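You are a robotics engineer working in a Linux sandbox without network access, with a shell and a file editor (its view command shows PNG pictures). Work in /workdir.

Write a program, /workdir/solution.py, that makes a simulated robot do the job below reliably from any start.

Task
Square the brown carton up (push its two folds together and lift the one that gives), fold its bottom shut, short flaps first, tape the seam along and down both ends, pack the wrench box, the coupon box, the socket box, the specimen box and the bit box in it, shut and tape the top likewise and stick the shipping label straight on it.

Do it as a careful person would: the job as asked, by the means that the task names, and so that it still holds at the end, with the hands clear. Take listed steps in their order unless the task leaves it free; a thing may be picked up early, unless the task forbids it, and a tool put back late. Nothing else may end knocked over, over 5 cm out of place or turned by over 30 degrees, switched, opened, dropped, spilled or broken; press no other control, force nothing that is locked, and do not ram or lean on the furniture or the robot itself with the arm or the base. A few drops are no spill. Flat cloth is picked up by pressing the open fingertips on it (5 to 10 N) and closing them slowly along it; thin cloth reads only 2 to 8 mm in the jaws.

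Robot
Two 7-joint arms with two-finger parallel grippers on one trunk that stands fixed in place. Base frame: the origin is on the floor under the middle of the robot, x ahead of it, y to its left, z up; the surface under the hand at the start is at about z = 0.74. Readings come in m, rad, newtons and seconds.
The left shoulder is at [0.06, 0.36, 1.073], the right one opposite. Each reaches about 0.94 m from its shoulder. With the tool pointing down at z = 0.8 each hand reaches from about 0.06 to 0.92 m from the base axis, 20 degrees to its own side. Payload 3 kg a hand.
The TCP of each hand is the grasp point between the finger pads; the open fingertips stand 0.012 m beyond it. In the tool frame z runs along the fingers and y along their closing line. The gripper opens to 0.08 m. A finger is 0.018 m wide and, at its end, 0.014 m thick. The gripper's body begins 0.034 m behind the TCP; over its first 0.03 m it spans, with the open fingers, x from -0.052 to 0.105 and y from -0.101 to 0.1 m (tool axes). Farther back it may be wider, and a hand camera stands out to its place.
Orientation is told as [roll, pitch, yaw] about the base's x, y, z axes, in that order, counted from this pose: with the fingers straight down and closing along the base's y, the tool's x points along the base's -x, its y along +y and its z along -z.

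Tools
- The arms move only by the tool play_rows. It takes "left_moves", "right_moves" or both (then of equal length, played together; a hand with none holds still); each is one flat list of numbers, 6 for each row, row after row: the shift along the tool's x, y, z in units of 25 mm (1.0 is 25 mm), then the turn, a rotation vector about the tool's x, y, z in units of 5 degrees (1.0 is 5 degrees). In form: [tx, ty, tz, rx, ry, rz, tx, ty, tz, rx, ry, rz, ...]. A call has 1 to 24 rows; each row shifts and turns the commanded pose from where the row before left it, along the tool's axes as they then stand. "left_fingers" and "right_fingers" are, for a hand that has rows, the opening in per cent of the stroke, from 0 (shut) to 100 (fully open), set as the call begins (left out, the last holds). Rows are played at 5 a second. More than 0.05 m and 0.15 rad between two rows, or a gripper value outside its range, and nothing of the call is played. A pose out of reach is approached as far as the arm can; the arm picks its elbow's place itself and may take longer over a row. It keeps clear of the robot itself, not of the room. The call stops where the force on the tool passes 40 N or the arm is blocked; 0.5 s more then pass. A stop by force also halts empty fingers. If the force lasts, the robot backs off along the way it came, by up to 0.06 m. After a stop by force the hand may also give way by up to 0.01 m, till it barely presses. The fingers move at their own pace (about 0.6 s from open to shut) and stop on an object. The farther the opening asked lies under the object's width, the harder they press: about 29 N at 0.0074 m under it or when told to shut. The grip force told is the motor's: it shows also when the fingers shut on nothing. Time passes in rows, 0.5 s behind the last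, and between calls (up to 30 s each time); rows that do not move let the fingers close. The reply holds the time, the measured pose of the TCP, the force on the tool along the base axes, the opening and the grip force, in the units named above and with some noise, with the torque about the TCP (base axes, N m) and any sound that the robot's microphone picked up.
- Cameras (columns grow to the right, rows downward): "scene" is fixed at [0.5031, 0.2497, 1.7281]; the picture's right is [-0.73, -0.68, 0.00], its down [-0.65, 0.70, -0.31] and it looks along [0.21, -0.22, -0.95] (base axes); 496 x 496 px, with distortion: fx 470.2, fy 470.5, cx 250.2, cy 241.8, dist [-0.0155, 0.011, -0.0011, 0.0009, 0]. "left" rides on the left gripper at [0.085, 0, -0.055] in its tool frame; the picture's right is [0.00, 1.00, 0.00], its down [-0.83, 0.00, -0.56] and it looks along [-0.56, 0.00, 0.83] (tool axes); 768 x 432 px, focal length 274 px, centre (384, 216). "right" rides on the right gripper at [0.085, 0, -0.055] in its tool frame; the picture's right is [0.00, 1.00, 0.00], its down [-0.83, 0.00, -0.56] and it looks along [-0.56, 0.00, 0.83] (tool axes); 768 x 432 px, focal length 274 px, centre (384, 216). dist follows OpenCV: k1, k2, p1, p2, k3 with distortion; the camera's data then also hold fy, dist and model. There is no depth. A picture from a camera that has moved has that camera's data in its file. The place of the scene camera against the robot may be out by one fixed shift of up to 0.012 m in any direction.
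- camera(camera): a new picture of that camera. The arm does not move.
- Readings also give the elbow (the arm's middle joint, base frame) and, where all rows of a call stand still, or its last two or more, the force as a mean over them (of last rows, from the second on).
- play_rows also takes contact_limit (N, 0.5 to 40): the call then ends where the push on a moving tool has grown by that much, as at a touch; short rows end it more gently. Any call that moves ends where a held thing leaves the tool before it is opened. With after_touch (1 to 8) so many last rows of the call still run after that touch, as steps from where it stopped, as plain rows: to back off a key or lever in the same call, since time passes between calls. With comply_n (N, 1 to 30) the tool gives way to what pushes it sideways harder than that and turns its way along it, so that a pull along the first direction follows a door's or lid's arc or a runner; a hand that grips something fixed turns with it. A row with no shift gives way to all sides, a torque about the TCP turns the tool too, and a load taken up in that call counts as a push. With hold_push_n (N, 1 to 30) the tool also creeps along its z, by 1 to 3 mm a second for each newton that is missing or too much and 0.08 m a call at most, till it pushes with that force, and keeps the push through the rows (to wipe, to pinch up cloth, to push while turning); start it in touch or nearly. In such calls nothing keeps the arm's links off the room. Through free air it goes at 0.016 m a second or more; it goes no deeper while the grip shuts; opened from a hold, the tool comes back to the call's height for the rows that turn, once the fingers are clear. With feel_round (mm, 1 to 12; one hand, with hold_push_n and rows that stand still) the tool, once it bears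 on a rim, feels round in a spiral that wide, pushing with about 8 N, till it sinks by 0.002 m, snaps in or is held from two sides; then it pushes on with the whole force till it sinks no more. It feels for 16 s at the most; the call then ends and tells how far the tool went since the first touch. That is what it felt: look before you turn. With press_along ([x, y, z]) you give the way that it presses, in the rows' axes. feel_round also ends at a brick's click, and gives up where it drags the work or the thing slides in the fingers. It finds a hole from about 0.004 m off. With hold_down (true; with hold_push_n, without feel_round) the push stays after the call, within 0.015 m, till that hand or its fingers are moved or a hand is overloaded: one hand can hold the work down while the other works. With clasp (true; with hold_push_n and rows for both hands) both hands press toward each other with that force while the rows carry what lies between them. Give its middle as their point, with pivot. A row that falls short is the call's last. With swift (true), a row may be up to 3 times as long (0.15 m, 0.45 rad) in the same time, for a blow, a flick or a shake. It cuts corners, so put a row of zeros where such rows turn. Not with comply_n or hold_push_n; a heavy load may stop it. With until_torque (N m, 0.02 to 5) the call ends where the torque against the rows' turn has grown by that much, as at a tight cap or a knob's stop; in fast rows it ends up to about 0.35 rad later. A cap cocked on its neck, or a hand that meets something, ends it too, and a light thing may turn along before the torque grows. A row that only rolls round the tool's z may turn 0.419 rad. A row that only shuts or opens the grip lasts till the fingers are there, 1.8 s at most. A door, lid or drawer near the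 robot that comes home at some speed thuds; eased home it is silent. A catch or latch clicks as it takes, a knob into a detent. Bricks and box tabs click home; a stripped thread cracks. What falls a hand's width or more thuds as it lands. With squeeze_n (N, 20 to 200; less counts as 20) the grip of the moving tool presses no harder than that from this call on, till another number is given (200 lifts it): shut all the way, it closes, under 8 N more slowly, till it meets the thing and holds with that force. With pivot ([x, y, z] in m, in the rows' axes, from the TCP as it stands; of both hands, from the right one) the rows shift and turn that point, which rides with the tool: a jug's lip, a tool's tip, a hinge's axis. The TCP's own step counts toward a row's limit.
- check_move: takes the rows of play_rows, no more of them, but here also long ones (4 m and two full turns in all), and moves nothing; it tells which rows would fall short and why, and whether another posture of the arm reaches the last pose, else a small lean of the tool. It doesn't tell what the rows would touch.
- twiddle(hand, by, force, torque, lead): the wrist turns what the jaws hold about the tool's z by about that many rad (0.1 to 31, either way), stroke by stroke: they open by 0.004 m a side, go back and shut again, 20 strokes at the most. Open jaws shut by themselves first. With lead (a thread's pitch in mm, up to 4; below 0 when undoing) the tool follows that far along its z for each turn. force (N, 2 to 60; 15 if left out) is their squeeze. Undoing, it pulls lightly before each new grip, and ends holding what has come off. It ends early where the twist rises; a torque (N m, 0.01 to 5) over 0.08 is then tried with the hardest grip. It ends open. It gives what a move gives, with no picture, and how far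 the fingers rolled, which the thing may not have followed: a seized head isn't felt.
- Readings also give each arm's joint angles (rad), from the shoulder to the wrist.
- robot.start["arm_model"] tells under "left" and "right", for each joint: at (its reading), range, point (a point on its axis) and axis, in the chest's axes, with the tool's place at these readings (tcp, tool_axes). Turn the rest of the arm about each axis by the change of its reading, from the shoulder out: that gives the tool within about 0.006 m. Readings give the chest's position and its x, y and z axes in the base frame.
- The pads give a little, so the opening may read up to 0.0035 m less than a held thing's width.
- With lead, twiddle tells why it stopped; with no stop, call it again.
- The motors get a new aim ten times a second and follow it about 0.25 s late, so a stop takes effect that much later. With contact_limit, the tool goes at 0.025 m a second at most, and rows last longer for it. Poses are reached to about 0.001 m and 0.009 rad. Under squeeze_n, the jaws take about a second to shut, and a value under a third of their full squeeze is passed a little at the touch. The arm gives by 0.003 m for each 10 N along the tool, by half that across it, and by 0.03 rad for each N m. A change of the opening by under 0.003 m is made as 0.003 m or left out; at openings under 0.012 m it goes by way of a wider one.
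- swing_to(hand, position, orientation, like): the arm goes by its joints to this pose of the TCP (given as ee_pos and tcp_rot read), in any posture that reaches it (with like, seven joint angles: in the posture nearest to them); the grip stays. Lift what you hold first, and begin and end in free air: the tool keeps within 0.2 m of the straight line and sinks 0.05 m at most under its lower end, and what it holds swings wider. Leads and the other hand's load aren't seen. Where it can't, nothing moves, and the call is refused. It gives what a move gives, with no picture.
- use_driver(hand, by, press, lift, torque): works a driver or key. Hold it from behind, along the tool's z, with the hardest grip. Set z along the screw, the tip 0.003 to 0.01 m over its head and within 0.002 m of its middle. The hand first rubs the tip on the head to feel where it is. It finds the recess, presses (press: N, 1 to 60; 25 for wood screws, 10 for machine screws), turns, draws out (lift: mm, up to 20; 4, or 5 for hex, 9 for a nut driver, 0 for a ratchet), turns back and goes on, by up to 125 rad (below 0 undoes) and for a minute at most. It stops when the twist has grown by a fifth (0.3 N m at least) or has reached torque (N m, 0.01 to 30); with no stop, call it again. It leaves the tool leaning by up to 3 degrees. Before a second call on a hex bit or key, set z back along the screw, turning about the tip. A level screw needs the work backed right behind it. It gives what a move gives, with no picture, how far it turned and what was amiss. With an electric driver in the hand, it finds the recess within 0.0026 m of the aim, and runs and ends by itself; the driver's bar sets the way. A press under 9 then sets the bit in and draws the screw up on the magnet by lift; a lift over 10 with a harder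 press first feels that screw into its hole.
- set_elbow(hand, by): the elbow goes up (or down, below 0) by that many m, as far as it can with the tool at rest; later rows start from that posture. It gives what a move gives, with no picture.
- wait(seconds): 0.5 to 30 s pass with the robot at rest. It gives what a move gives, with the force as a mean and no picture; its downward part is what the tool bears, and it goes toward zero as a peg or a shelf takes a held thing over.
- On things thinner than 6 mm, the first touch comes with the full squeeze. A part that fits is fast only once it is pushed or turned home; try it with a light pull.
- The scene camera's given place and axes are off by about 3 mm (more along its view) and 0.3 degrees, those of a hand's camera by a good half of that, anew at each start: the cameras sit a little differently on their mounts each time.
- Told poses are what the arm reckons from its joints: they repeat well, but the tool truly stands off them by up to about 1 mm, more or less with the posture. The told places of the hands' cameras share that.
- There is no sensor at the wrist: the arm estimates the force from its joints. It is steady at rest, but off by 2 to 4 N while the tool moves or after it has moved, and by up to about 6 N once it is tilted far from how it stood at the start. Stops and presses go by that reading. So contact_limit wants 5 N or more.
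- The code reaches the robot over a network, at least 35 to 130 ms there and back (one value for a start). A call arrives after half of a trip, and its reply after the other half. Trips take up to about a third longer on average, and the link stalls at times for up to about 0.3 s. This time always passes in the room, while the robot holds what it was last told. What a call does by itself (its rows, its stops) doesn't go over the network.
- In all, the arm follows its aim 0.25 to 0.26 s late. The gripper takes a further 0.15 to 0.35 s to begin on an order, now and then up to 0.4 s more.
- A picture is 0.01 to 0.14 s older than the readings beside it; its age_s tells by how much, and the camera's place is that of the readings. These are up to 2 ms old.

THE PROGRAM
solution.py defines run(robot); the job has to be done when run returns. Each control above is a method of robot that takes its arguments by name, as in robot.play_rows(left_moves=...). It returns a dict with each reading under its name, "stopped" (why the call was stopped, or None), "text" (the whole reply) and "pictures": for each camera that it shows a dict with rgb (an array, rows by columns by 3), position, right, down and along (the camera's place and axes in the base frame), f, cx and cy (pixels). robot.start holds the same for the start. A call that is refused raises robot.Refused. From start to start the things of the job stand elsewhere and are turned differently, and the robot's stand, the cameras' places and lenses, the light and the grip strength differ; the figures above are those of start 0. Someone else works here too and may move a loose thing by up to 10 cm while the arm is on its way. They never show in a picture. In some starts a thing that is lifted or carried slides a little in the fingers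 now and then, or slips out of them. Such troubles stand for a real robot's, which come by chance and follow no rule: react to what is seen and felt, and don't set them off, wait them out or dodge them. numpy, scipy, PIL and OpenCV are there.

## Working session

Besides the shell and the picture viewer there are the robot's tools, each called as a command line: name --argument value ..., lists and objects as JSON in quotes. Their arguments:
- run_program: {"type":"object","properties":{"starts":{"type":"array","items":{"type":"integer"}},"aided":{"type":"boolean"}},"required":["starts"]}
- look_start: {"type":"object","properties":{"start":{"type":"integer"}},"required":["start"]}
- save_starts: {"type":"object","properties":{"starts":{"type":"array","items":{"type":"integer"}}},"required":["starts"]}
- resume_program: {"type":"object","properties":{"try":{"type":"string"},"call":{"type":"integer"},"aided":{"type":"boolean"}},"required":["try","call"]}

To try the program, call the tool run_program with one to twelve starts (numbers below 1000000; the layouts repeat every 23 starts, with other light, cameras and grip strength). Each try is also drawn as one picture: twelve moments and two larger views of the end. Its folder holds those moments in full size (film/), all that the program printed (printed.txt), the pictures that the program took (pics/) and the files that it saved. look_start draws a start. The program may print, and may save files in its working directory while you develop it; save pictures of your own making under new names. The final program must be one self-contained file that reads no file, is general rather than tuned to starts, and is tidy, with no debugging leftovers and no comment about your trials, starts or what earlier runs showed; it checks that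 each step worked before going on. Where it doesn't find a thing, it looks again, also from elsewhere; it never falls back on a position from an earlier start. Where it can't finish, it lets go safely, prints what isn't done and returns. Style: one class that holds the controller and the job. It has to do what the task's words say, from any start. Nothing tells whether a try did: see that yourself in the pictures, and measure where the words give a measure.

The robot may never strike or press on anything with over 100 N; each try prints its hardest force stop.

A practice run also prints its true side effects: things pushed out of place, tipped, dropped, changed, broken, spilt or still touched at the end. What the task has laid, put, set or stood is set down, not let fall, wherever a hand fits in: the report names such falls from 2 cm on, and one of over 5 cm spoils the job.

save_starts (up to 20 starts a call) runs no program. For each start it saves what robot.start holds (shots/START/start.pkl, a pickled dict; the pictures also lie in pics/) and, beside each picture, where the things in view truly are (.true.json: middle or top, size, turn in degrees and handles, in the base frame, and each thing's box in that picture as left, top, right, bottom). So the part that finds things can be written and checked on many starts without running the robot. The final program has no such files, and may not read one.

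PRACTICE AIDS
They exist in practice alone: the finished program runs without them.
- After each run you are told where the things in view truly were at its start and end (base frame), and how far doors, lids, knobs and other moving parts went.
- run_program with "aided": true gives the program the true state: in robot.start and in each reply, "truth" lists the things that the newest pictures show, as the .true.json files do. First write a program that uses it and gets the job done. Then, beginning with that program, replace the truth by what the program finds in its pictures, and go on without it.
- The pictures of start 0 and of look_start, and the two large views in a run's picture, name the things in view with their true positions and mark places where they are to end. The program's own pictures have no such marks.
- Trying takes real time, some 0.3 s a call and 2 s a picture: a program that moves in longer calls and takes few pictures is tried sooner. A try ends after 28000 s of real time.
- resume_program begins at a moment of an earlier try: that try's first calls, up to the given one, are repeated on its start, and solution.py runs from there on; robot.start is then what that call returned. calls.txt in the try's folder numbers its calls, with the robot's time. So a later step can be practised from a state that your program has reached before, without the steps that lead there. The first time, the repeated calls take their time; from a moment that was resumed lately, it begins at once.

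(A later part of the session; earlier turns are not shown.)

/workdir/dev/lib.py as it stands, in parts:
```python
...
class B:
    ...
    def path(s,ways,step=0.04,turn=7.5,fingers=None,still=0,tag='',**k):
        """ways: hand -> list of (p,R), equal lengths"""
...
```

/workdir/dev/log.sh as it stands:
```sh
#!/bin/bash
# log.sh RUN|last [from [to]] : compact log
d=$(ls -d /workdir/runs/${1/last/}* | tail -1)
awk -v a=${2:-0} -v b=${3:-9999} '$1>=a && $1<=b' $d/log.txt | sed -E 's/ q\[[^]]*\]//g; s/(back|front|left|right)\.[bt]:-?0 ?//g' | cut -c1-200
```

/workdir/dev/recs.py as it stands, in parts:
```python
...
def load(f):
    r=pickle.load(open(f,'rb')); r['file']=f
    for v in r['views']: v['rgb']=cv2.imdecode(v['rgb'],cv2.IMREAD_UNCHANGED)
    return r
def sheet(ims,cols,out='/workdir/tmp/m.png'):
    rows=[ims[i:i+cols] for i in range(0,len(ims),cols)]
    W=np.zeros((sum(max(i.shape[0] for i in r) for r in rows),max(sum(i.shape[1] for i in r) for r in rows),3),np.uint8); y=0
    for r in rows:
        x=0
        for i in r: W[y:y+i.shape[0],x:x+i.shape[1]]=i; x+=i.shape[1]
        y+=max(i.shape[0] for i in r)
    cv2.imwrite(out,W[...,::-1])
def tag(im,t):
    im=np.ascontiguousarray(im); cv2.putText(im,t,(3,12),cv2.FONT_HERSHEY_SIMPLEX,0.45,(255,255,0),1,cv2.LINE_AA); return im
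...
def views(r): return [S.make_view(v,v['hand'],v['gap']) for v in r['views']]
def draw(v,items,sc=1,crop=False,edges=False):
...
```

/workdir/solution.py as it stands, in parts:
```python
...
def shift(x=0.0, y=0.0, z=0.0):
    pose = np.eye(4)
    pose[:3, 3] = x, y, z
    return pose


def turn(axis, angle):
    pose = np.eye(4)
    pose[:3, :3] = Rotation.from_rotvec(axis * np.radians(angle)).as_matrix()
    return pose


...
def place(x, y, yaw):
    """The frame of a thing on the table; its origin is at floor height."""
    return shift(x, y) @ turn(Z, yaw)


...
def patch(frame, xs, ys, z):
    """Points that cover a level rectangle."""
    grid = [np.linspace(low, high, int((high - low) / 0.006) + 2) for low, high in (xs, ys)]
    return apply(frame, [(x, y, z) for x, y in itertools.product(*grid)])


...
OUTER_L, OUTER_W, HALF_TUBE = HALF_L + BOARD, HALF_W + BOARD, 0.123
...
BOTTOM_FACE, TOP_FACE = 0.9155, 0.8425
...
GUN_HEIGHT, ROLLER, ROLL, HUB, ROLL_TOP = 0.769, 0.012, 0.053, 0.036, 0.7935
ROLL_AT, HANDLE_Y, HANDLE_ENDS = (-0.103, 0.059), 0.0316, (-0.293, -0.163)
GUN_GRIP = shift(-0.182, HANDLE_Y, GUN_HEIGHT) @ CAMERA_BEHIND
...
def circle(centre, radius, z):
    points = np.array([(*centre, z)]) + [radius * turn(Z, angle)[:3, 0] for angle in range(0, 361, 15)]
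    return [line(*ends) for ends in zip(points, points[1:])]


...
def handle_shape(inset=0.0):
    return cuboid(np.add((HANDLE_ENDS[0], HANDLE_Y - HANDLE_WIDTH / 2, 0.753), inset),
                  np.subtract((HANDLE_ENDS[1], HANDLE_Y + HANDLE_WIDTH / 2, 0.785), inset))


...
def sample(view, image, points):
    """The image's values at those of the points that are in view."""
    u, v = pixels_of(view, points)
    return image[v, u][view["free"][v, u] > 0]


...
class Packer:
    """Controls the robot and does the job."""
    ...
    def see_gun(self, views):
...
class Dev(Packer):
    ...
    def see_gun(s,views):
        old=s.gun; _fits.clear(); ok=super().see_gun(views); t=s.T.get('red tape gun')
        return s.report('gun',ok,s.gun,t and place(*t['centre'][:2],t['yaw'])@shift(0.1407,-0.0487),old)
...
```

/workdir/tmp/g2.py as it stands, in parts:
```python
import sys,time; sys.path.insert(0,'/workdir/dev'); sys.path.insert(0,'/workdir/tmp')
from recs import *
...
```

run_program --starts '[9,0]' --aided true

```text
start 9: the program ran to its end; ended at 813 s after 343 calls; force stops 0; side effects: none; picture: runs/051_start9/film.png
truly, at the start (base frame, m): brown carton middle [0.72, -0.01, 0.742], turned -90.0 degrees; wrench box middle [0.755, 0.295, 0.751], turned 1.0 degrees; brown carton inside top [0.678, -0.01, 0.818], turned -90.0 degrees; coupon box middle [0.71, 0.195, 0.752], turned -92.0 degrees; socket box middle [0.625, 0.195, 0.756], turned -87.0 degrees; specimen box middle [0.79, 0.195, 0.755], turned -86.0 degrees; bit box middle [0.87, 0.195, 0.754], turned -93.0 degrees; shipping label middle [0.893, -0.345, 0.815], turned -90.0 degrees; brown carton back bottom flap middle [0.634, -0.16, 0.751], turned to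 0.0 degrees (shut 90.0, open 0.0); brown carton back wall middle [0.72, -0.16, 0.751], turned to 178.0 degrees (shut 90.0, open 0.0); brown carton left bottom flap middle [0.638, 0.02, 0.748], turned to 0.0 degrees (shut 90.0, open 0.0); brown carton front bottom flap middle [0.634, -0.01, 0.742], turned to 0.0 degrees (shut 90.0, open 0.0); brown carton left wall middle [0.72, 0.02, 0.748], turned to 2.0 degrees (shut 90.0, open 0.0); brown carton back top flap middle [0.806, -0.16, 0.751], turned to 0.0 degrees (shut 90.0, open 0.0)
truly, at the end (base frame, m): brown carton middle [0.662, 0.017, 0.79], turned 1.0 degrees; shipping label middle [0.893, -0.345, 0.815], turned -90.0 degrees; brown carton back top flap middle [0.667, -0.099, 0.838], turned to 90.2 degrees (shut 90.0, open 0.0); brown carton front top flap middle [0.662, -0.021, 0.838], turned to 90.2 degrees (shut 90.0, open 0.0); brown carton back wall middle [0.667, -0.137, 0.79], turned to 91.5 degrees (shut 90.0, open 0.0); brown carton left top flap middle [0.596, -0.06, 0.834], turned to 89.9 degrees (shut 90.0, open 0.0); brown carton right top flap middle [0.733, -0.06, 0.834], turned to 89.9 degrees (shut 90.0, open 0.0); brown carton left wall middle [0.558, -0.062, 0.79], turned to 88.5 degrees (shut 90.0, open 0.0); brown carton right wall middle [0.771, -0.059, 0.79], turned to 88.5 degrees (shut 90.0, open 0.0); brown carton left bottom flap middle [0.596, -0.06, 0.745], turned to 89.7 degrees (shut 90.0, open 0.0); red tape gun middle [0.759, -0.47, 0.769], turned 9.0 degrees; label feeder middle [0.926, -0.345, 0.777], turned -90.0 degrees
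truly, parts that move: brown carton back bottom flap turns from 90 (shut) to 0 (open) degrees: 0 at the start, -2.2 to 90.4 on the way, 90 at the end; brown carton back wall turns from 90 (shut) to 0 (open) degrees: 178 at the start, 45 to 178 on the way, 91.5 at the end; brown carton left bottom flap turns from 90 (shut) to 0 (open) degrees: 0 at the start, 0 to 152.1 on the way, 89.7 at the end; brown carton front bottom flap turns from 90 (shut) to 0 (open) degrees: 0 at the start, 0 to 90.4 on the way, 90 at the end; brown carton left wall turns from 90 (shut) to 0 (open) degrees: 2 at the start, 2 to 95.3 on the way, 88.5 at the end; brown carton back top flap turns from 90 (shut) to 0 (open) degrees: 0 at the start, -141.1 to 90.3 on the way, 90.2 at the end; brown carton left top flap turns from 90 (shut) to 0 (open) degrees: 0 at the start, 0 to 116.2 on the way, 89.9 at the end; brown carton front top flap turns from 90 (shut) to 0 (open) degrees: 0 at the start, -144.9 to 90.3 on the way, 90.2 at the end
m [50 156] m [47 158] 146 hover:1033 bit ok [20 74] [18 55] [20 36] [20 37] [0.744 0.295] 1.1 moved [-124 102] err [-126.5 100.0] -85.9d
148 hover:1033 bit ok [14 58] [15 81] [22 68] [21 60] [0.762 0.295] 1.1 moved [18 0] err [-108.0 100.0] -85.9d
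bit f26 dip0 o0 y1; @ 151 ['pack_box:1096', 'make_room:1068', 'grip_box:1349'] Trouble in pack_box: the fingers missed the bit box
wre f14 dip0 o0 y1; cou f8 dip0 o0 y88; soc f53 dip0 o0 y93; spe f10 dip0 o0 y94; bit f40 dip6 o0 y177; m [57 158] m [54 162] m [60 160] m [58 164] @ 343 ['tape_seam:974'] Trouble in tape_seam: the tape does not cover the seam and both ends
Not done: tape the top, stick the label on

start 0: the program ran to its end; ended at 313 s after 141 calls; force stops 0; side effects: sp gun is still touched; picture: runs/051_start0/film.png
truly, at the start (base frame, m): brown carton middle [0.681, -0.005, 0.742], turned -91.0 degrees; wrench box middle [0.759, 0.342, 0.751], turned -6.0 degrees; brown carton inside top [0.639, -0.004, 0.818], turned -91.0 degrees; coupon box middle [0.698, 0.168, 0.752], turned -103.0 degrees; socket box middle [0.621, 0.214, 0.756], turned -81.0 degrees; specimen box middle [0.769, 0.22, 0.755], turned -82.0 degrees; bit box middle [0.856, 0.149, 0.754], turned -96.0 degrees; shipping label middle [0.939, -0.351, 0.815], turned -96.0 degrees; brown carton back bottom flap middle [0.593, -0.154, 0.751], turned to 0.0 degrees (shut 90.0, open 0.0); brown carton back wall middle [0.679, -0.155, 0.751], turned to 178.0 degrees (shut 90.0, open 0.0); brown carton back top flap middle [0.766, -0.156, 0.751], turned to 0.0 degrees (shut 90.0, open 0.0); brown carton front bottom flap middle [0.595, -0.004, 0.742], turned to 0.0 degrees (shut 90.0, open 0.0); brown carton left bottom flap middle [0.599, 0.026, 0.748], turned to 0.0 degrees (shut 90.0, open 0.0); brown carton left wall middle [0.682, 0.025, 0.748], turned to 2.0 degrees (shut 90.0, open 0.0); red tape gun middle [0.739, -0.422, 0.769], turned 26.0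 degrees; brown carton front top flap middle [0.768, -0.006, 0.742], turned to 0.0 degrees (shut 90.0, open 0.0)
truly, at the end (base frame, m): brown carton middle [0.688, 0.017, 0.864], turned -175.0 degrees; wrench box middle [0.759, 0.342, 0.751], turned -6.0 degrees; brown carton inside top [0.695, -0.06, 0.906], turned -175.0 degrees; coupon box middle [0.698, 0.168, 0.752], turned -103.0 degrees; socket box middle [0.621, 0.214, 0.756], turned -81.0 degrees; specimen box middle [0.769, 0.22, 0.755], turned -82.0 degrees; bit box middle [0.856, 0.149, 0.754], turned -96.0 degrees; shipping label middle [0.939, -0.351, 0.815], turned -96.0 degrees; red tape gun middle [0.86, -0.118, 1.116], turned 132.0 degrees; brown carton right bottom flap middle [0.626, -0.067, 0.908], turned to 90.5 degrees (shut 90.0, open 0.0); brown carton back bottom flap middle [0.697, -0.098, 0.912], turned to 90.2 degrees (shut 90.0, open 0.0); brown carton front bottom flap middle [0.692, -0.021, 0.912], turned to 90.3 degrees (shut 90.0, open 0.0); brown carton right wall middle [0.588, -0.07, 0.864], turned to 89.1 degrees (shut 90.0, open 0.0); brown carton back wall middle [0.7, -0.136, 0.864], turned to 90.9 degrees (shut 90.0, open 0.0); brown carton left bottom flap middle [0.763, -0.053, 0.907], turned to 91.6 degrees (shut 90.0, open 0.0); brown carton right top flap middle [0.588, -0.069, 0.782], turned to 0.0 degrees (shut 90.0, open 0.0)
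truly, parts that move: brown carton back bottom flap turns from 90 (shut) to 0 (open) degrees: 0 at the start, -2.2 to 90.4 on the way, 90.2 at the end; brown carton back wall turns from 90 (shut) to 0 (open) degrees: 178 at the start, 45 to 178 on the way, 90.9 at the end; brown carton back top flap turns from 90 (shut) to 0 (open) degrees: 0 at the start, 0 to 1.3 on the way, 1.3 at the end; brown carton front bottom flap turns from 90 (shut) to 0 (open) degrees: 0 at the start, 0 to 90.4 on the way, 90.3 at the end; brown carton left bottom flap turns from 90 (shut) to 0 (open) degrees: 0 at the start, 0 to 151.9 on the way, 91.6 at the end; brown carton left wall turns from 90 (shut) to 0 (open) degrees: 2 at the start, 2 to 98.1 on the way, 89.1 at the end; brown carton front top flap turns from 90 (shut) to 0 (open) degrees: 0 at the start, -0.4 to 1 on the way, -0.4 at the end; brown carton left top flap turns from 90 (shut) to 0 (open) degrees: 0 at the start, 0 to 0 on the way, -0 at the end
m [60 169] m [58 173] m [64 172] 136 fetch_gun:874 right hand out of reach, approached as far as the arm can: row 8 (row 8: the arm is stretc
@ 136 ['fetch_gun:874', 'go:435', 'move:410'] Trouble in fetch_gun: the right hand fell short of its pose
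138 put_gun_back:891 right hand out of reach, approached as far as the arm can: row 1 (row 1: the arm is stretc
@ 138 ['tape_seam:965', 'put_gun_back:891', 'go_by:438'] Trouble in tape_seam: the right hand fell short of its pose
Not done: tape the bottom, turn the carton upright, pack the boxes, shut the top, tape the top, stick the label on
```

```bash
cd /workdir && dev/log.sh 051_start0 60 141 | cut -c1-150 | grep -v "look " | awk 'NR<6 || NR>14'; cat > tmp/t1.py <<'E'
import sys,glob; sys.path.insert(0,'/workdir/dev')
from recs import *
from solution import *
ims=[]
for d in sorted(sum([glob.glob('runs/'+a+'*') for a in sys.argv[1:]],[])):
    fs=sorted(glob.glob(d+'/look*is_taped*.pkl'))
    for k in range(0,len(fs)-3,4):
        rs=[load(f) for f in fs[k:k+4]]; vs=[views(r)[0] for r in rs]; C=rs[3]['carton']; face=BOTTOM_FACE if vs[0]['eye'][2]>1.08 else TOP_FACE
        def tint(v,fr,ys):
            c=sample(v,v['colours'],patch(fr,(-0.006,0.006),ys,0))
            return np.median(c@(0,1,-1)) if len(c) else np.nan
        o=[]
        for x in (-0.09,-0.045,0,0.045,0.09):
            fr=C@shift(x,0,face)
            o.append([tint(vs[0],fr,(0.002,0.012))-tint(vs[0],fr,(0.04,0.06)),tint(vs[1],fr,(-0.012,-0.002))-tint(vs[1],fr,(-0.06,-0.04))])
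        print(fs[k][5:25],np.round(np.array(o).T,2).tolist())
        for v,yaw in ((vs[2],180),(vs[3],0)):
            o=[]
            for z in (0.015,0.025,0.035,0.045,0.055,0.065):
                fr=C@turn(Z,yaw)@shift(OUTER_L,0,face-z)@turn(Y,90)
                o.append(tint(v,fr,(-0.012,-0.002))-tint(v,fr,(-0.06,-0.04)))
            print('  end',yaw,np.round(o,2).tolist())
        ims+=[cv2.resize(v['rgb'][::-1,::-1][:330,200:600],None,fx=0.85,fy=0.85) for v in vs]
if ims: sheet(ims,4)
E
python3 tmp/t1.py 051
```

```text
60 turn_lengthwise:819 139s r e[-0.1 -0.7 0.5] F[0 1 1] g40.1
61 turn_lengthwise:820 140s r e[0.1 -0.8 0.1] F[-0 1 0] g40.1
62 turn_lengthwise:821 141s r e[-0.4 -0.3 0.0] F[1 1 1] g40.1
63 turn_lengthwise:822 145s l e[-0.7 -0.6 -0.8] F[2 2 1] g80.1 r e[0.0 -1.1 -0.4] F[-1 2 0] g80.1
65 turn_lengthwise:823 carton ok [19] [0.676 -0.065] -1.8 moved [4 -0] err [1.0 -0.3] -0.8d back.w:92 front.t:1 left.b:92 left.w:88 right.b:90 right.w
77 tape_seam:958 180s r e[-0.3 -0.7 0.1] F[-2 2 0] g80.1
79 tape_seam:960 carton ok [19] [0.677 -0.068] -2.2 moved [1 1] err [2.5 0.3] 0.1d back.b:89 back.t:1 back.w:91 front.b:90 left.b:92 right.b:90 right.
80 fetch_gun:863 185s r e[-0.1 -1.3 -0.7] F[-1 2 1] g80.1
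81 fetch_gun:864 186s r e[-0.8 -1.5 -0.5] F[-0 2 0] g80.1
82 fetch_gun:865 gun ok [24 74] [0.887 -0.408] 25.1 moved [-0 -1] err [-0.0 -3.5] -0.9d 
83 fetch_gun:866 190s r e[-0.9 -0.2 -0.2] F[0 2 0] g60.0
84 fetch_gun:867 192s r e[-1.1 -1.0 0.0] F[0 2 1] g60.0
85 fetch_gun:868 195s r e[-1.2 -0.9 0.0] F[-0 2 3] g21.9
87 fetch_gun:873 196s r e[-1.2 -0.9 -0.6] F[0 2 -4] g21.9
88 fetch_gun:874 202s r e[0.6 -1.3 -1.1] F[-2 1 -8] g21.9
89 fetch_gun:874 204s r e[0.5 -1.5 -0.8] F[-2 2 -8] g21.9
91 roll_tape:934 207s r e[0.6 -1.4 -1.5] F[-1 2 -7] g21.9
92 roll_tape:935 209s r e[2.3 -2.2 -0.3] F[2 3 -7] g21.9
93 roll_tape:937 214s r e[0.9 -0.4 3.8] F[-1 2 1] g21.9 heard: rip, rip, rip, rip
94 roll_tape:937 215s r e[0.7 -0.5 4.0] F[-2 3 2] g21.9 heard: rip
95 roll_tape:941 216s l e[-0.8 -0.3 -1.4] F[1 -1 0] g50.0
96 roll_tape:942 218s l e[-0.8 -1.4 -0.9] F[1 0 1] g50.0
97 roll_tape:943 220s l e[-0.9 -0.4 -0.9] F[0 -0 2] g80.1
98 roll_tape:944 222s l e[-0.5 -0.6 4.1] F[-2 2 11] g80.1
99 roll_tape:946 227s r e[0.8 -0.3 5.1] F[-1 2 5] g21.9 heard: rip, rip, rip, rip
100 roll_tape:946 232s r e[0.4 0.5 3.1] F[-2 3 1] g21.9 heard: rip, rip, rip
101 roll_tape:948 238s r e[-3.9 2.2 4.6] F[-14 2 6] g23.5
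102 roll_tape:948 240s r e[-2.9 1.8 5.4] F[-15 2 9] g29.1
103 roll_tape:951 245s r e[0.7 -0.0 0.2] F[-2 2 -8] g21.9 heard: snap
104 tape_seam:969 246s l e[-1.1 -0.2 -0.6] F[1 -2 -0] g80.1
105 tape_seam:970 247s l e[-1.5 -1.0 -0.9] F[1 -1 2] g80.1
106 put_gun_back:890 248s r e[1.0 0.1 -0.3] F[-1 3 -8] g21.9
107 put_gun_back:891 250s r e[0.1 0.4 0.1] F[-2 3 -7] g21.9
108 put_gun_back:892 251s r e[-0.1 -1.3 -1.1] F[-3 2 -7] g21.9
109 put_gun_back:893 256s r e[-1.3 -0.0 -0.9] F[-1 1 -3] g21.9
110 put_gun_back:895 257s r e[-1.4 -0.5 -0.9] F[-1 2 -3] g21.9
111 put_gun_back:896 259s r e[-2.0 -1.5 0.7] F[-1 0 0] g21.9
112 put_gun_back:897 261s r e[-1.9 -1.1 -1.2] F[-1 2 1] g59.8
113 put_gun_back:898 263s r e[-1.0 -1.1 -1.3] F[-0 2 -1] g59.8
114 is_taped:914 266s l e[-1.4 -0.5 -0.6] F[0 -1 0] g80.1 r e[0.2 -0.9 -0.9] F[1 2 1] g79.9
116 is_taped:915 carton ok [25] [0.695 -0.060] 4.6 moved [18 8] err [0.7 0.3] -0.3d back.b:90 back.w:91 front.b:90 left.b:92 left.w:89 right.b:91 righ
117 is_taped:918 270s l e[-1.3 -0.0 -0.5] F[-0 0 1] g80.1 r e[0.5 -2.1 -1.2] F[-1 1 0] g79.9
120 is_taped:925 274s l e[-1.9 -0.7 -1.1] F[0 2 1] g80.1 r e[0.1 -0.8 -1.0] F[0 1 1] g79.9
121 hold_shut:841 276s r e[-1.0 -1.3 -0.8] F[-1 1 -0] g79.9
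122 hold_shut:842 279s l e[-1.1 -1.0 -0.1] F[-0 0 1] g50.0
123 hold_shut:843 282s l e[-1.7 -1.5 3.3] F[0 1 10] g50.0
124 tape_seam:958 283s r e[-0.4 -0.5 -0.4] F[-0 2 1] g79.9
126 tape_seam:960 carton ok [17] [0.697 -0.061] 5.3 moved [2 -1] err [2.7 -0.1] 0.4d back.b:90 back.t:1 back.w:91 front.b:90 left.b:92 right.b:91 righ
127 fetch_gun:863 288s r e[-1.7 -0.8 -1.2] F[0 2 2] g79.9
128 fetch_gun:864 289s r e[-2.2 -0.8 -0.9] F[-0 2 1] g79.9
129 fetch_gun:865 gun ok [24 75] [0.883 -0.410] 24.5 moved [-4 -2] err [-1.0 -1.0] -0.5d 
130 fetch_gun:866 293s r e[-1.9 -1.2 -1.3] F[-0 2 1] g59.8
131 fetch_gun:867 296s r e[-2.4 -1.1 -1.1] F[0 1 1] g59.8
132 fetch_gun:868 298s r e[-1.9 -0.6 -0.7] F[1 0 2] g21.9
134 fetch_gun:873 300s r e[-2.3 -0.6 -2.1] F[-1 2 -4] g21.9
135 fetch_gun:874 305s r e[-0.1 -1.2 -1.4] F[-3 2 -6] g21.9
136 fetch_gun:874 307s r e[-16.1 -73.1 3.3] F[-3 2 -6] g21.9 right hand out of reach, approached as far as the arm can: row 8 (row 8: the arm is stret
137 put_gun_back:890 308s r e[-1.4 -0.4 0.2] F[-3 3 -7] g21.9
138 put_gun_back:891 309s r e[-1.4 199.5 -59.9] F[-2 3 -7] g21.9 right hand out of reach, approached as far as the arm can: row 1 (row 1: the arm is s
139 withdraw:457 311s l e[-1.6 -1.2 3.6] F[1 0 3] g64.9
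140 withdraw:458 312s l e[-1.0 -0.5 -1.2] F[1 0 -0] g64.9
141 withdraw:459 313s l e[-1.4 0.3 -1.1] F[3 -0 1] g64.9
051_start0/look_115_ [[0.38, 0.43, 0.38, 0.33, 0.37], [0.65, 0.61, 0.62, 0.57, 0.53]]
  end 180 [0.01, -0.01, -0.0, 0.01, 0.02, -0.01]
  end 0 [0.2, 0.26, 0.31, 0.36, 0.36, 0.07]
051_start9/look_115_ [[0.4, 0.42, 0.44, 0.4, 0.42], [0.62, 0.62, 0.52, 0.45, 0.43]]
  end 180 [0.37, 0.34, 0.3, 0.29, 0.28, 0.09]
  end 0 [0.36, 0.37, 0.37, 0.38, 0.38, 0.22]
051_start9/look_291_ [[0.35, 0.37, 0.42, 0.4, 0.45], [0.63, 0.61, 0.52, 0.52, 0.49]]
  end 180 [0.08, 0.0, 0.0, 0.03, 0.39, 0.47]
  end 0 [0.35, 0.35, 0.35, 0.34, 0.33, 0.31]
051_start9/look_338_ [[0.36, 0.4, 0.42, 0.39, 0.45], [0.62, 0.58, 0.53, 0.51, 0.48]]
  end 180 [0.0, -0.01, -0.0, 0.19, 0.43, 0.44]
  end 0 [0.37, 0.34, 0.34, 0.34, 0.33, 0.33]
```

View /workdir/tmp/m.png

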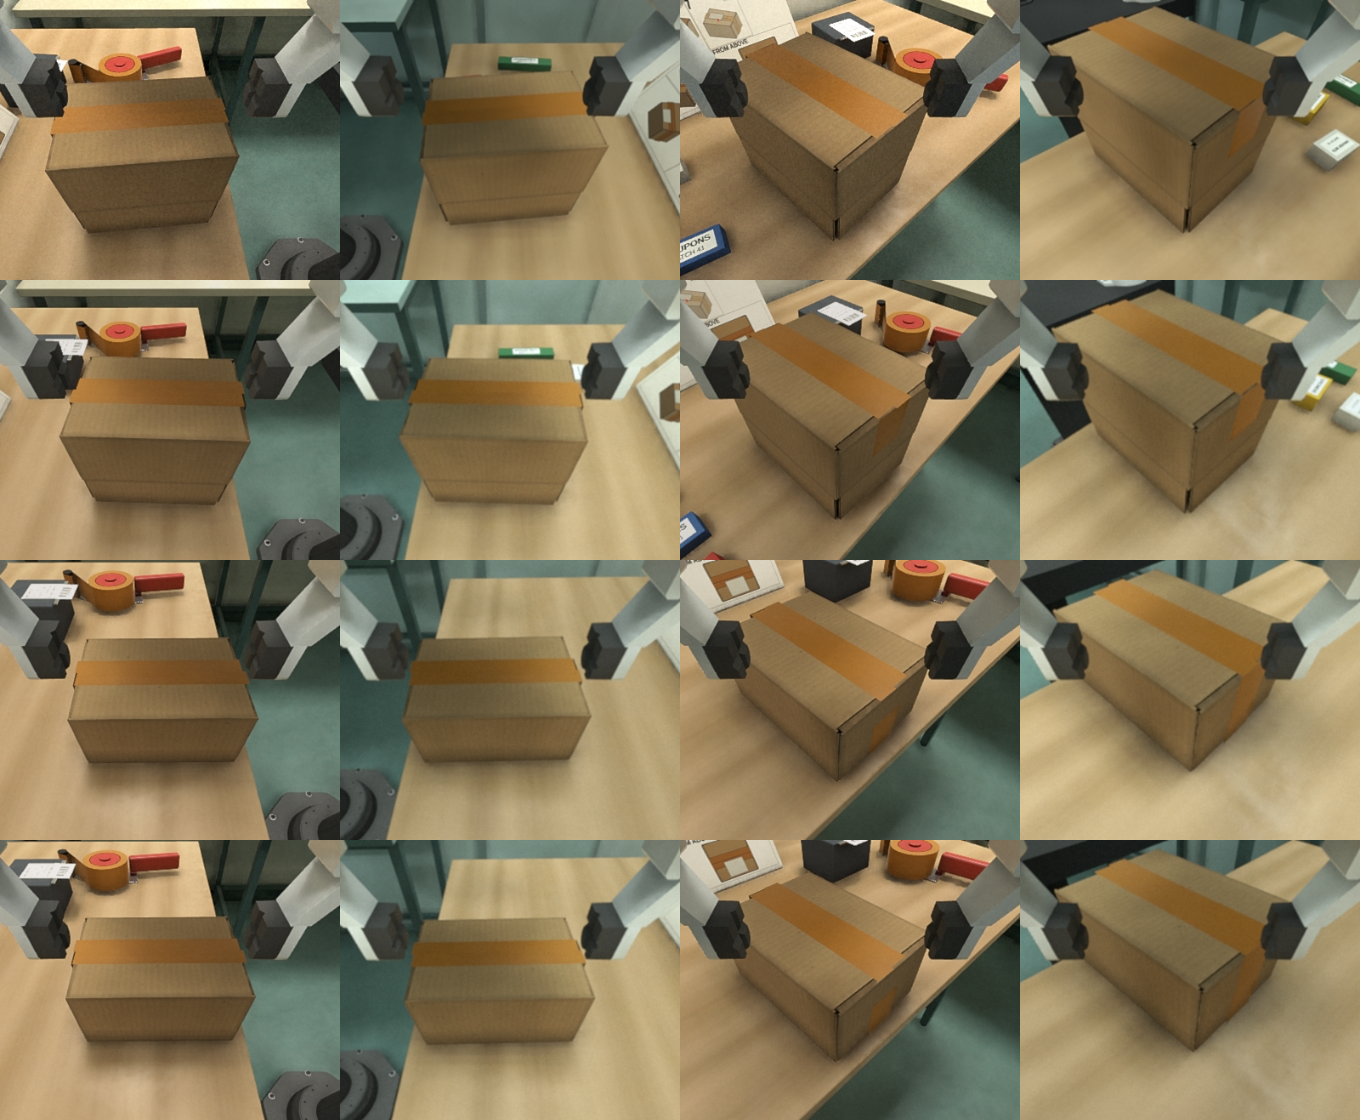

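```bash
cd /workdir && dev/log.sh 051_start9 76 343 | cut -c1-130 | grep -E "roll_tape|carton ok|shut_top" | grep -v "^1[3-9]" | sed 's/ back.*//; s/heard: //'; ls runs/051_start9/film | tr '\n' ' '; ls dev tmp | tr '\n' ' '
```

```text
79 tape_seam:960 carton ok [21] [0.675 -0.066] -3.5 moved [1 -1] err [0.9 -0.5] -0.8d
91 roll_tape:934 212s r e[0.4 -0.8 0.6] F[3 3 -4] g22.0
92 roll_tape:935 214s r e[1.3 -1.7 1.5] F[8 4 -4] g22.0
93 roll_tape:937 219s r e[0.0 0.1 3.2] F[3 4 5] g22.0 rip, rip, rip, rip
94 roll_tape:937 221s r e[-0.1 0.1 3.3] F[4 3 4] g22.0
95 roll_tape:941 221s l e[0.2 -0.3 -1.0] F[-0 1 -1] g50.0
96 roll_tape:942 223s l e[-0.8 0.1 -0.3] F[-0 1 -0] g50.0
97 roll_tape:943 227s l e[0.1 1.3 -0.5] F[-0 1 -0] g79.9
98 roll_tape:944 228s l e[-0.1 1.2 4.3] F[-2 2 11] g79.9
99 roll_tape:946 233s r e[-0.7 0.3 4.5] F[4 3 8] g22.0 rip, rip, rip, rip
100 roll_tape:946 239s r e[-1.4 0.1 1.0] F[1 3 -4] g22.0 rip, rip, rip
101 roll_tape:948 244s r e[-1.4 0.2 0.8] F[0 2 -3] g22.0 rip
102 roll_tape:948 247s r e[-1.9 0.4 0.7] F[-2 4 -4] g22.0 rip
103 roll_tape:951 252s r e[-0.4 0.5 1.2] F[4 3 -4] g22.0 snap
116 is_taped:915 carton ok [29] [0.673 -0.065] -2.2 moved [-2 2] err [-1.4 -0.2] 0.1d
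229 shut_top:1154 544s l e[-1.3 0.9 -1.1] F[0 2 -2] g79.6 r e[-1.2 0.1 -0.2] F[-1 -0 2] g79.9
230 shut_top:1155 look left
231 shut_top:1155 look right
231 shut_top:1155 carton ok [21] [0.670 -0.060] 1.3 moved [-1 1] err [-1.0 0.4] -0.1d
232 shut_top:1158 548s r e[-1.5 -0.4 0.1] F[1 2 1] g15.5
233 shut_top:1159 550s r e[-1.2 -0.4 6.2] F[-5 -0 15] g15.1
234 shut_top:1160 552s l e[-2.0 1.1 -0.8] F[0 1 -0] g79.6
235 shut_top:1161 557s l e[-1.7 -0.0 2.2] F[-3 1 6] g79.9
237 shut_top:1164 571s l e[-2.5 1.2 -1.5] F[0 1 1] g79.6
238 shut_top:1166 576s l e[-1.2 1.2 1.1] F[1 2 5] g79.6
239 shut_top:1169 577s r e[-1.5 -0.0 0.6] F[1 0 2] g15.5
240 shut_top:1170 578s r e[-1.7 -0.0 0.2] F[-1 1 2] g15.5
241 shut_top:1171 580s r e[-2.3 0.1 0.6] F[1 2 1] g24.5
242 shut_top:1172 581s r e[-2.0 -0.2 -0.1] F[1 2 1] g24.5
243 shut_top:1173 587s r e[-1.0 0.0 1.4] F[2 -1 6] g24.5
244 shut_top:1173 588s r e[-1.0 0.2 1.9] F[2 0 6] g24.5
245 shut_top:1177 589s l e[-2.3 1.4 -1.2] F[-0 1 -2] g79.6
246 shut_top:1178 591s l e[-2.3 1.3 -0.5] F[-0 -2 -0] g79.6
247 shut_top:1179 595s l e[-1.8 1.2 -1.8] F[1 1 1] g59.8
248 shut_top:1180 597s l e[-1.8 1.0 -2.1] F[0 3 -2] g59.8
249 shut_top:1181 602s l e[-1.1 0.8 1.8] F[2 1 4] g59.8
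250 shut_top:1181 604s l e[-1.2 -0.3 4.2] F[-2 0 10] g59.4
251 shut_top:1184 605s r e[-1.7 -0.4 -0.1] F[1 2 2] g24.5
252 shut_top:1185 606s r e[-1.9 -0.4 -0.7] F[-0 1 0] g24.5
255 tape_seam:960 carton ok [20] [0.672 -0.061] 1.5 moved [2 -2] err [0.8 -1.8] -0.1d
267 roll_tape:934 637s r e[-0.9 -1.1 -1.2] F[3 3 -3] g22.0
268 roll_tape:935 638s r e[0.3 -1.5 0.1] F[9 3 -4] g22.0 rip
269 roll_tape:937 644s r e[1.1 -1.4 2.9] F[11 3 2] g27.4 rip, snap, rip, rip
270 roll_tape:937 645s r e[1.2 -1.6 2.7] F[11 4 2] g28.1
271 roll_tape:941 647s l e[-1.1 1.4 -0.8] F[0 1 -2] g59.8
272 roll_tape:942 649s l e[-1.2 0.9 -1.8] F[-0 1 -1] g59.8
273 roll_tape:943 652s l e[-1.3 1.2 -1.7] F[-0 2 -0] g79.6
274 roll_tape:944 653s l e[-0.9 1.1 3.4] F[-3 3 10] g79.6
275 roll_tape:946 658s r e[-1.4 -0.1 3.9] F[3 3 5] g23.8 rip, rip, rip
276 roll_tape:946 664s r e[-1.3 0.2 2.1] F[1 3 2] g22.7 rip, rip, rip
277 roll_tape:948 669s r e[-3.1 1.3 3.4] F[1 5 8] g24.1
278 roll_tape:948 672s r e[-2.1 1.4 4.1] F[2 4 7] g30.2 rip
279 roll_tape:951 677s r e[-1.1 0.2 1.0] F[3 3 -5] g22.0 rip, snap
292 is_taped:915 carton ok [29] [0.668 -0.059] 0.9 moved [-4 2] err [0.3 0.5] -0.2d
302 tape_seam:960 carton ok [17] [0.666 -0.059] 1.5 moved [-2 1] err [-1.4 0.7] 0.2d
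314 roll_tape:934 743s r e[-1.3 -0.9 -2.3] F[2 3 -3] g22.0
315 roll_tape:935 745s r e[0.5 -1.1 -1.3] F[10 4 -5] g22.3 rip
316 roll_tape:937 750s r e[1.6 -1.9 3.0] F[10 4 2] g27.7 rip, snap, rip, rip
317 roll_tape:937 751s r e[1.8 -1.6 2.6] F[10 4 3] g28.1
318 roll_tape:941 752s l e[-1.1 0.3 -1.8] F[2 1 -1] g49.7
319 roll_tape:942 754s l e[-1.0 1.1 -1.0] F[0 0 -2] g49.7
320 roll_tape:943 758s l e[-0.7 1.9 -0.8] F[1 2 -1] g79.6
321 roll_tape:944 759s l e[-0.9 1.7 3.3] F[-3 2 10] g79.6
322 roll_tape:946 764s r e[-1.1 0.5 3.2] F[3 3 4] g25.2 rip, rip, rip
323 roll_tape:946 770s r e[-1.4 0.7 1.0] F[2 2 2] g22.7 rip, rip, rip
324 roll_tape:948 775s r e[-1.9 1.2 2.8] F[0 4 6] g24.1
325 roll_tape:948 778s r e[-2.1 1.5 3.1] F[1 2 9] g30.2 rip
326 roll_tape:951 782s r e[-1.7 0.9 0.4] F[1 2 -6] g22.0 rip, snap
339 is_taped:915 carton ok [29] [0.663 -0.060] 0.9 moved [-3 -2] err [-0.8 -0.4] -0.2d
00_0s.png 01_31s.png 02_75s.png 03_105s.png 04_141s.png 05_177s.png 06_251s.png 07_318s.png 08_412s.png 09_512s.png 10_708s.png 11_813s.png dev: flip.py fold.py gun.py kin.py label.py lib.py log.sh mk.sh probe.py qt.py recs.py sheet.py sq.py tape.py top.py  tmp: c1.py g1.py g2.py h1.py h2.py k1.py k2.py m.png m2.png mont.py o1 scenes.png src_050 t1.py t2.py t3.py tab.py v1.py v10.py v2.py v3.py v4.py v5.py v6.py v7.py v8.py v9.py vis.py 
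```

```bash
cd /workdir && cat dev/tape.py | cut -c1-220; echo ------; cat dev/top.py | cut -c1-220 | tail -40; ls -la dev/*.py | awk '{print $6,$7,$8,$9}' | tr '\n' ';'
```

```text
def tape(b,c,W,say=True):
    """c: middle of the closed face"""
    r=0.012; H=0.1085
    def at(x,z,psi):
        p,Q=work(x,0,z,psi); return c+W@p,W@Q
    def mv(seq,step=0.006,**k):
        ok=b.path({R:[at(*s) for s in seq]},step=step,turn=3,still=2,tag=str(np.round(seq[-1],3)),**k); print('   ',tq(b,R),f3(b.force(L),1)); return ok
    b.path({R:[at(H+r+0.012,0.04,0),at(H+r+0.012,-0.06,0)]},step=0.025)
    mv([(H+r-0.008,-0.06,0)]); mv([(H+r-0.008,-0.005,0)])
    mv([(H+(r-0.006+a/90*0.004)*sc(a)[1],(r-0.006+a/90*0.004)*sc(a)[0],0) for a in (30,60,90)])
    mv([(H-0.06,r-0.003,0)]); b.tell(L)
    b.by(L,0.03*Z); b.tell(L)
    p,Q=onlong(c+W@V(0,0.075,-0.0035),W@Y,90,0.025,45,0.006)
    b.go(L,c+V(-0.06,0.14,0.08),frame(-Z,-X+Y)); b.go(L,p+V(0,0.03,0.03),Q,grip=0.08); b.go(L,p+0.01*Z); b.go(L,p,step=0.005,still=2); b.tell()
    mv([(0,r-0.003,-5),(-0.055,r-0.003,-20),(-H,r-0.003,-35)]); b.tell()
    mv([(-H-(r-0.002)*sc(a)[0],-0.002+(r-0.002)*sc(a)[1],-35-a/3) for a in (30,60,90)])
    mv([(-H-r+0.001,-0.012,-65)])
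    mv([(-H-r+0.003,-0.02,-65),(-H-r+0.003,-0.065,-65)])
    mv([(-H-r-0.012*k,-0.065+0.002*k,-65+5*k) for k in range(1,10)],0.012)
    b.by(L,0.02*Z); b.tell()
------
def short_pose(c,W,s,alpha,r,y=0.035,press=0.0):
    """vertical left hand, open; the finger nearest to the hinge of the flap at c+s*0.105*X bears on it"""
    Q=W@frame(-Z,Y); out=s*W@X; sa,ca=sc(alpha); n=out*ca+Z*sa; d=-out*sa+Z*ca
    tip=out*(0.04+0.014*np.clip((alpha-90)/20,0,1))-0.012*Z
    low=min((out*(0.04+w)-0.012*Z)@n for w in (0,0.014))
    return c+0.105*out+y*W@Y+n*(0.0035-press-low)+d*(r-tip@d),Q
def straddle(hinge,W,alpha,r,roll,gap,press=0.0,pitch=-18):
    """left hand, fingers across the seam; the outer finger bears on the left long flap"""
    Q=W@rot(X,-roll)@rpy(0,pitch,0); out=W@Y; sa,ca=sc(alpha); n=out*ca+Z*sa; d=-out*sa+Z*ca
    tips=[Q@V(u,gap/2,0.012) for u in (-0.009,0.009)]; tip=min(tips,key=lambda p:p@n)
    return hinge+n*(0.0035-press-tip@n)+d*(r-tip@d),Q
Dec 24 15:19 dev/flip.py;Dec 24 15:11 dev/fold.py;Dec 24 15:00 dev/gun.py;Dec 24 14:09 dev/kin.py;Dec 24 16:00 dev/label.py;Dec 24 15:30 dev/lib.py;Dec 24 15:41 dev/probe.py;Dec 24 15:11 dev/qt.py;Dec 24 16:50 dev/recs.py;Dec 24 13:57 dev/sheet.py;Dec 24 14:19 dev/sq.py;Dec 24 15:48 dev/tape.py;Dec 24 15:39 dev/top.py;
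```

```bash
cd /workdir && cat > tmp/s1.py <<'E'
import sys,glob; sys.path.insert(0,'/workdir/dev')
from recs import *
ims=[]
for a in sys.argv[3:]:
    d,n=a.split(':')
    for k in n.split(','):
        f=glob.glob(f'runs/{d}*/look_{int(k):03d}_*')[0]; v=load(f)['views'][0]
        ims.append(tag(cv2.resize(v['rgb'][::-1,::-1],None,fx=float(sys.argv[2]),fy=float(sys.argv[2]),interpolation=cv2.INTER_AREA),a.split(':')[0]+' '+k))
sheet(ims,int(sys.argv[1]))
E
python3 tmp/s1.py 2 0.9 051_start9:254,255,78,79
```

```text
(no output)
```

View /workdir/tmp/m.png

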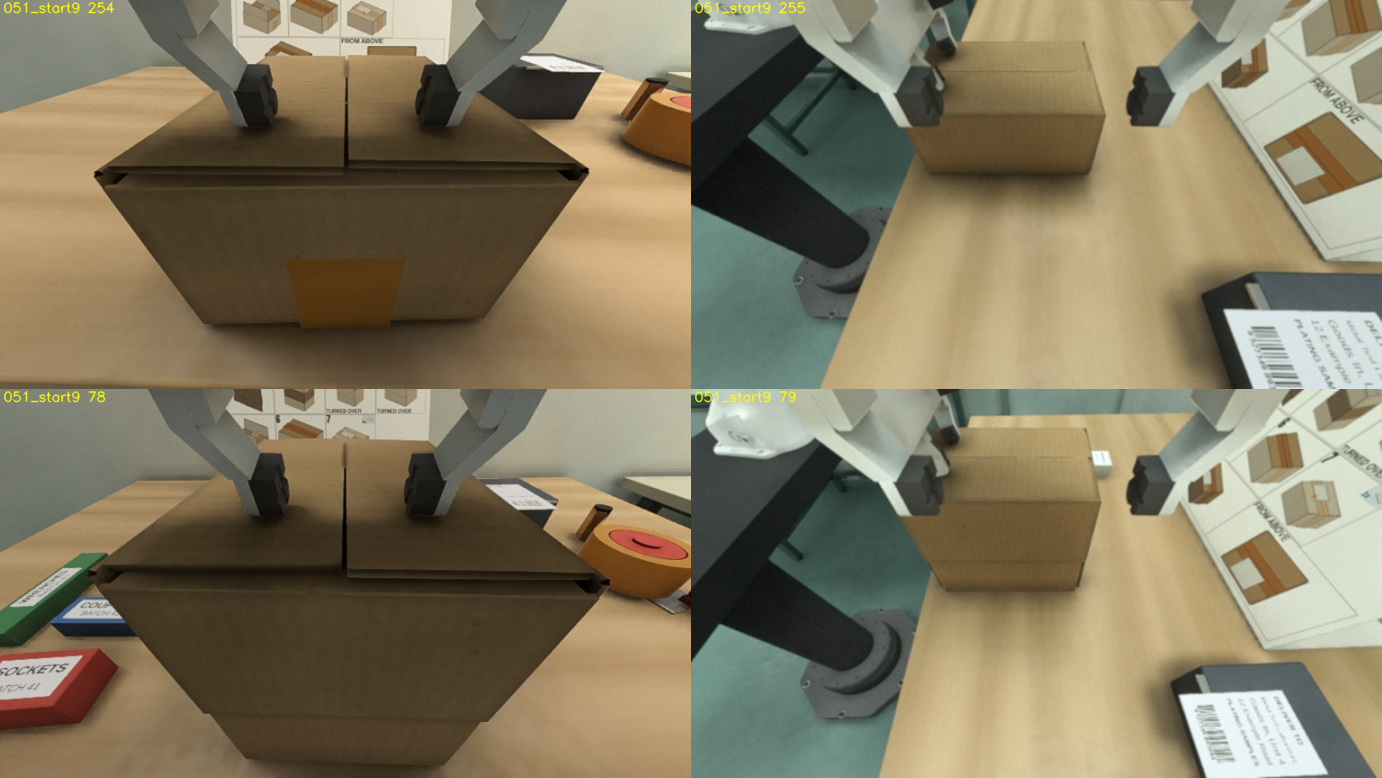

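```bash
cd /workdir && grep -h "gun ok" runs/049*/log.txt runs/05*/log.txt | cut -c1-110; cat > tmp/s2.py <<'E'
import sys,glob; sys.path.insert(0,'/workdir/dev')
from recs import *
from solution import *
ims=[]
for f in sorted(glob.glob('runs/051*/look*fetch_gun*')+glob.glob('runs/049*/look*take_gun*')):
    r=load(f); v=views(r)[0]; t=r['T'].get('red tape gun')
    if r['views'][0]['gap']<0.03 or not t: continue
    G=place(*t['centre'][:2],t['yaw'])@shift(0.1407,-0.0487)
    p=Packer.__new__(Packer); Packer.see_gun(p,[v])
    edges=handle_shape()+circle(ROLL_AT,HUB,ROLL_TOP)+circle(ROLL_AT,ROLL,ROLL_TOP)
    print(f[5:25],((np.linalg.inv(G)@p.gun@GUN_GRIP)[:2,3]-GUN_GRIP[:2,3]).round(4),t['size'] if 'size' in t else '')
    ims.append(tag(draw(v,[(edges,p.gun,(0,255,255))],1.3,True),f[5:25]))
sheet(ims,5)
E
python3 tmp/s2.py
```

```text
3 survey:584 gun ok [33 77] [0.887 -0.407] 25.5 err [0.3 -2.9] -0.5d 
82 take_gun:815 gun ok [23 76] [0.886 -0.406] 25.5 moved [-1 1] err [-0.7 -1.9] -0.5d 
3 survey:584 gun ok [29 75] [0.931 -0.504] 15.6 
3 survey:584 gun ok [28 71] [0.984 -0.537] 8.4 
82 take_gun:815 gun ok [21 76] [0.981 -0.532] 9.0 moved [-2 5] err [-1.2 1.6] 0.0d 
3 survey:584 gun ok [33 75] [0.890 -0.499] 9.6 err [-1.4 0.1] -0.4d 
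82 take_gun:815 gun ok [31 77] [0.891 -0.500] 9.6 moved [1 -1] err [-0.4 -0.9] -0.4d 
3 survey:590 gun ok [34 78] [0.887 -0.407] 25.5 err [0.3 -2.9] -0.5d 
82 take_gun:846 gun ok [24 76] [0.887 -0.406] 25.3 moved [-0 1] err [-0.1 -2.0] -0.7d 
3 survey:590 gun ok [33 76] [0.889 -0.502] 9.0 err [-2.1 -2.0] -1.0d 
82 take_gun:846 gun ok [31 76] [0.890 -0.501] 9.6 moved [1 1] err [-0.9 -1.4] -0.4d 
3 survey:600 gun ok [34 78] [0.887 -0.407] 25.5 err [0.3 -2.9] -0.5d 
82 fetch_gun:865 gun ok [24 74] [0.887 -0.408] 25.1 moved [-0 -1] err [-0.0 -3.5] -0.9d 
129 fetch_gun:865 gun ok [24 75] [0.883 -0.410] 24.5 moved [-4 -2] err [-1.0 -1.0] -0.5d 
3 survey:600 gun ok [33 76] [0.889 -0.502] 9.0 err [-2.1 -2.0] -1.0d 
82 fetch_gun:865 gun ok [31 79] [0.890 -0.500] 9.8 moved [1 2] err [-0.9 -0.4] -0.2d 
258 fetch_gun:865 gun ok [30 75] [0.888 -0.500] 9.6 moved [-2 -0] 
305 fetch_gun:865 gun ok [30 77] [0.897 -0.498] 9.2 moved [9 1] 
049_start0/look_082_ [-0.0008  0.0002] [0.307, 0.125, 0.058]
049_start7/look_082_ [0.0001 0.0016] [0.307, 0.125, 0.058]
049_start9/look_082_ [-0.001   0.0001] [0.307, 0.125, 0.058]
051_start0/look_082_ [-0.001  -0.0003] [0.307, 0.125, 0.058]
051_start0/look_129_ [-0.0011  0.0011] [0.307, 0.125, 0.058]
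051_start9/look_082_ [-0.0008  0.0004] [0.307, 0.125, 0.058]
```

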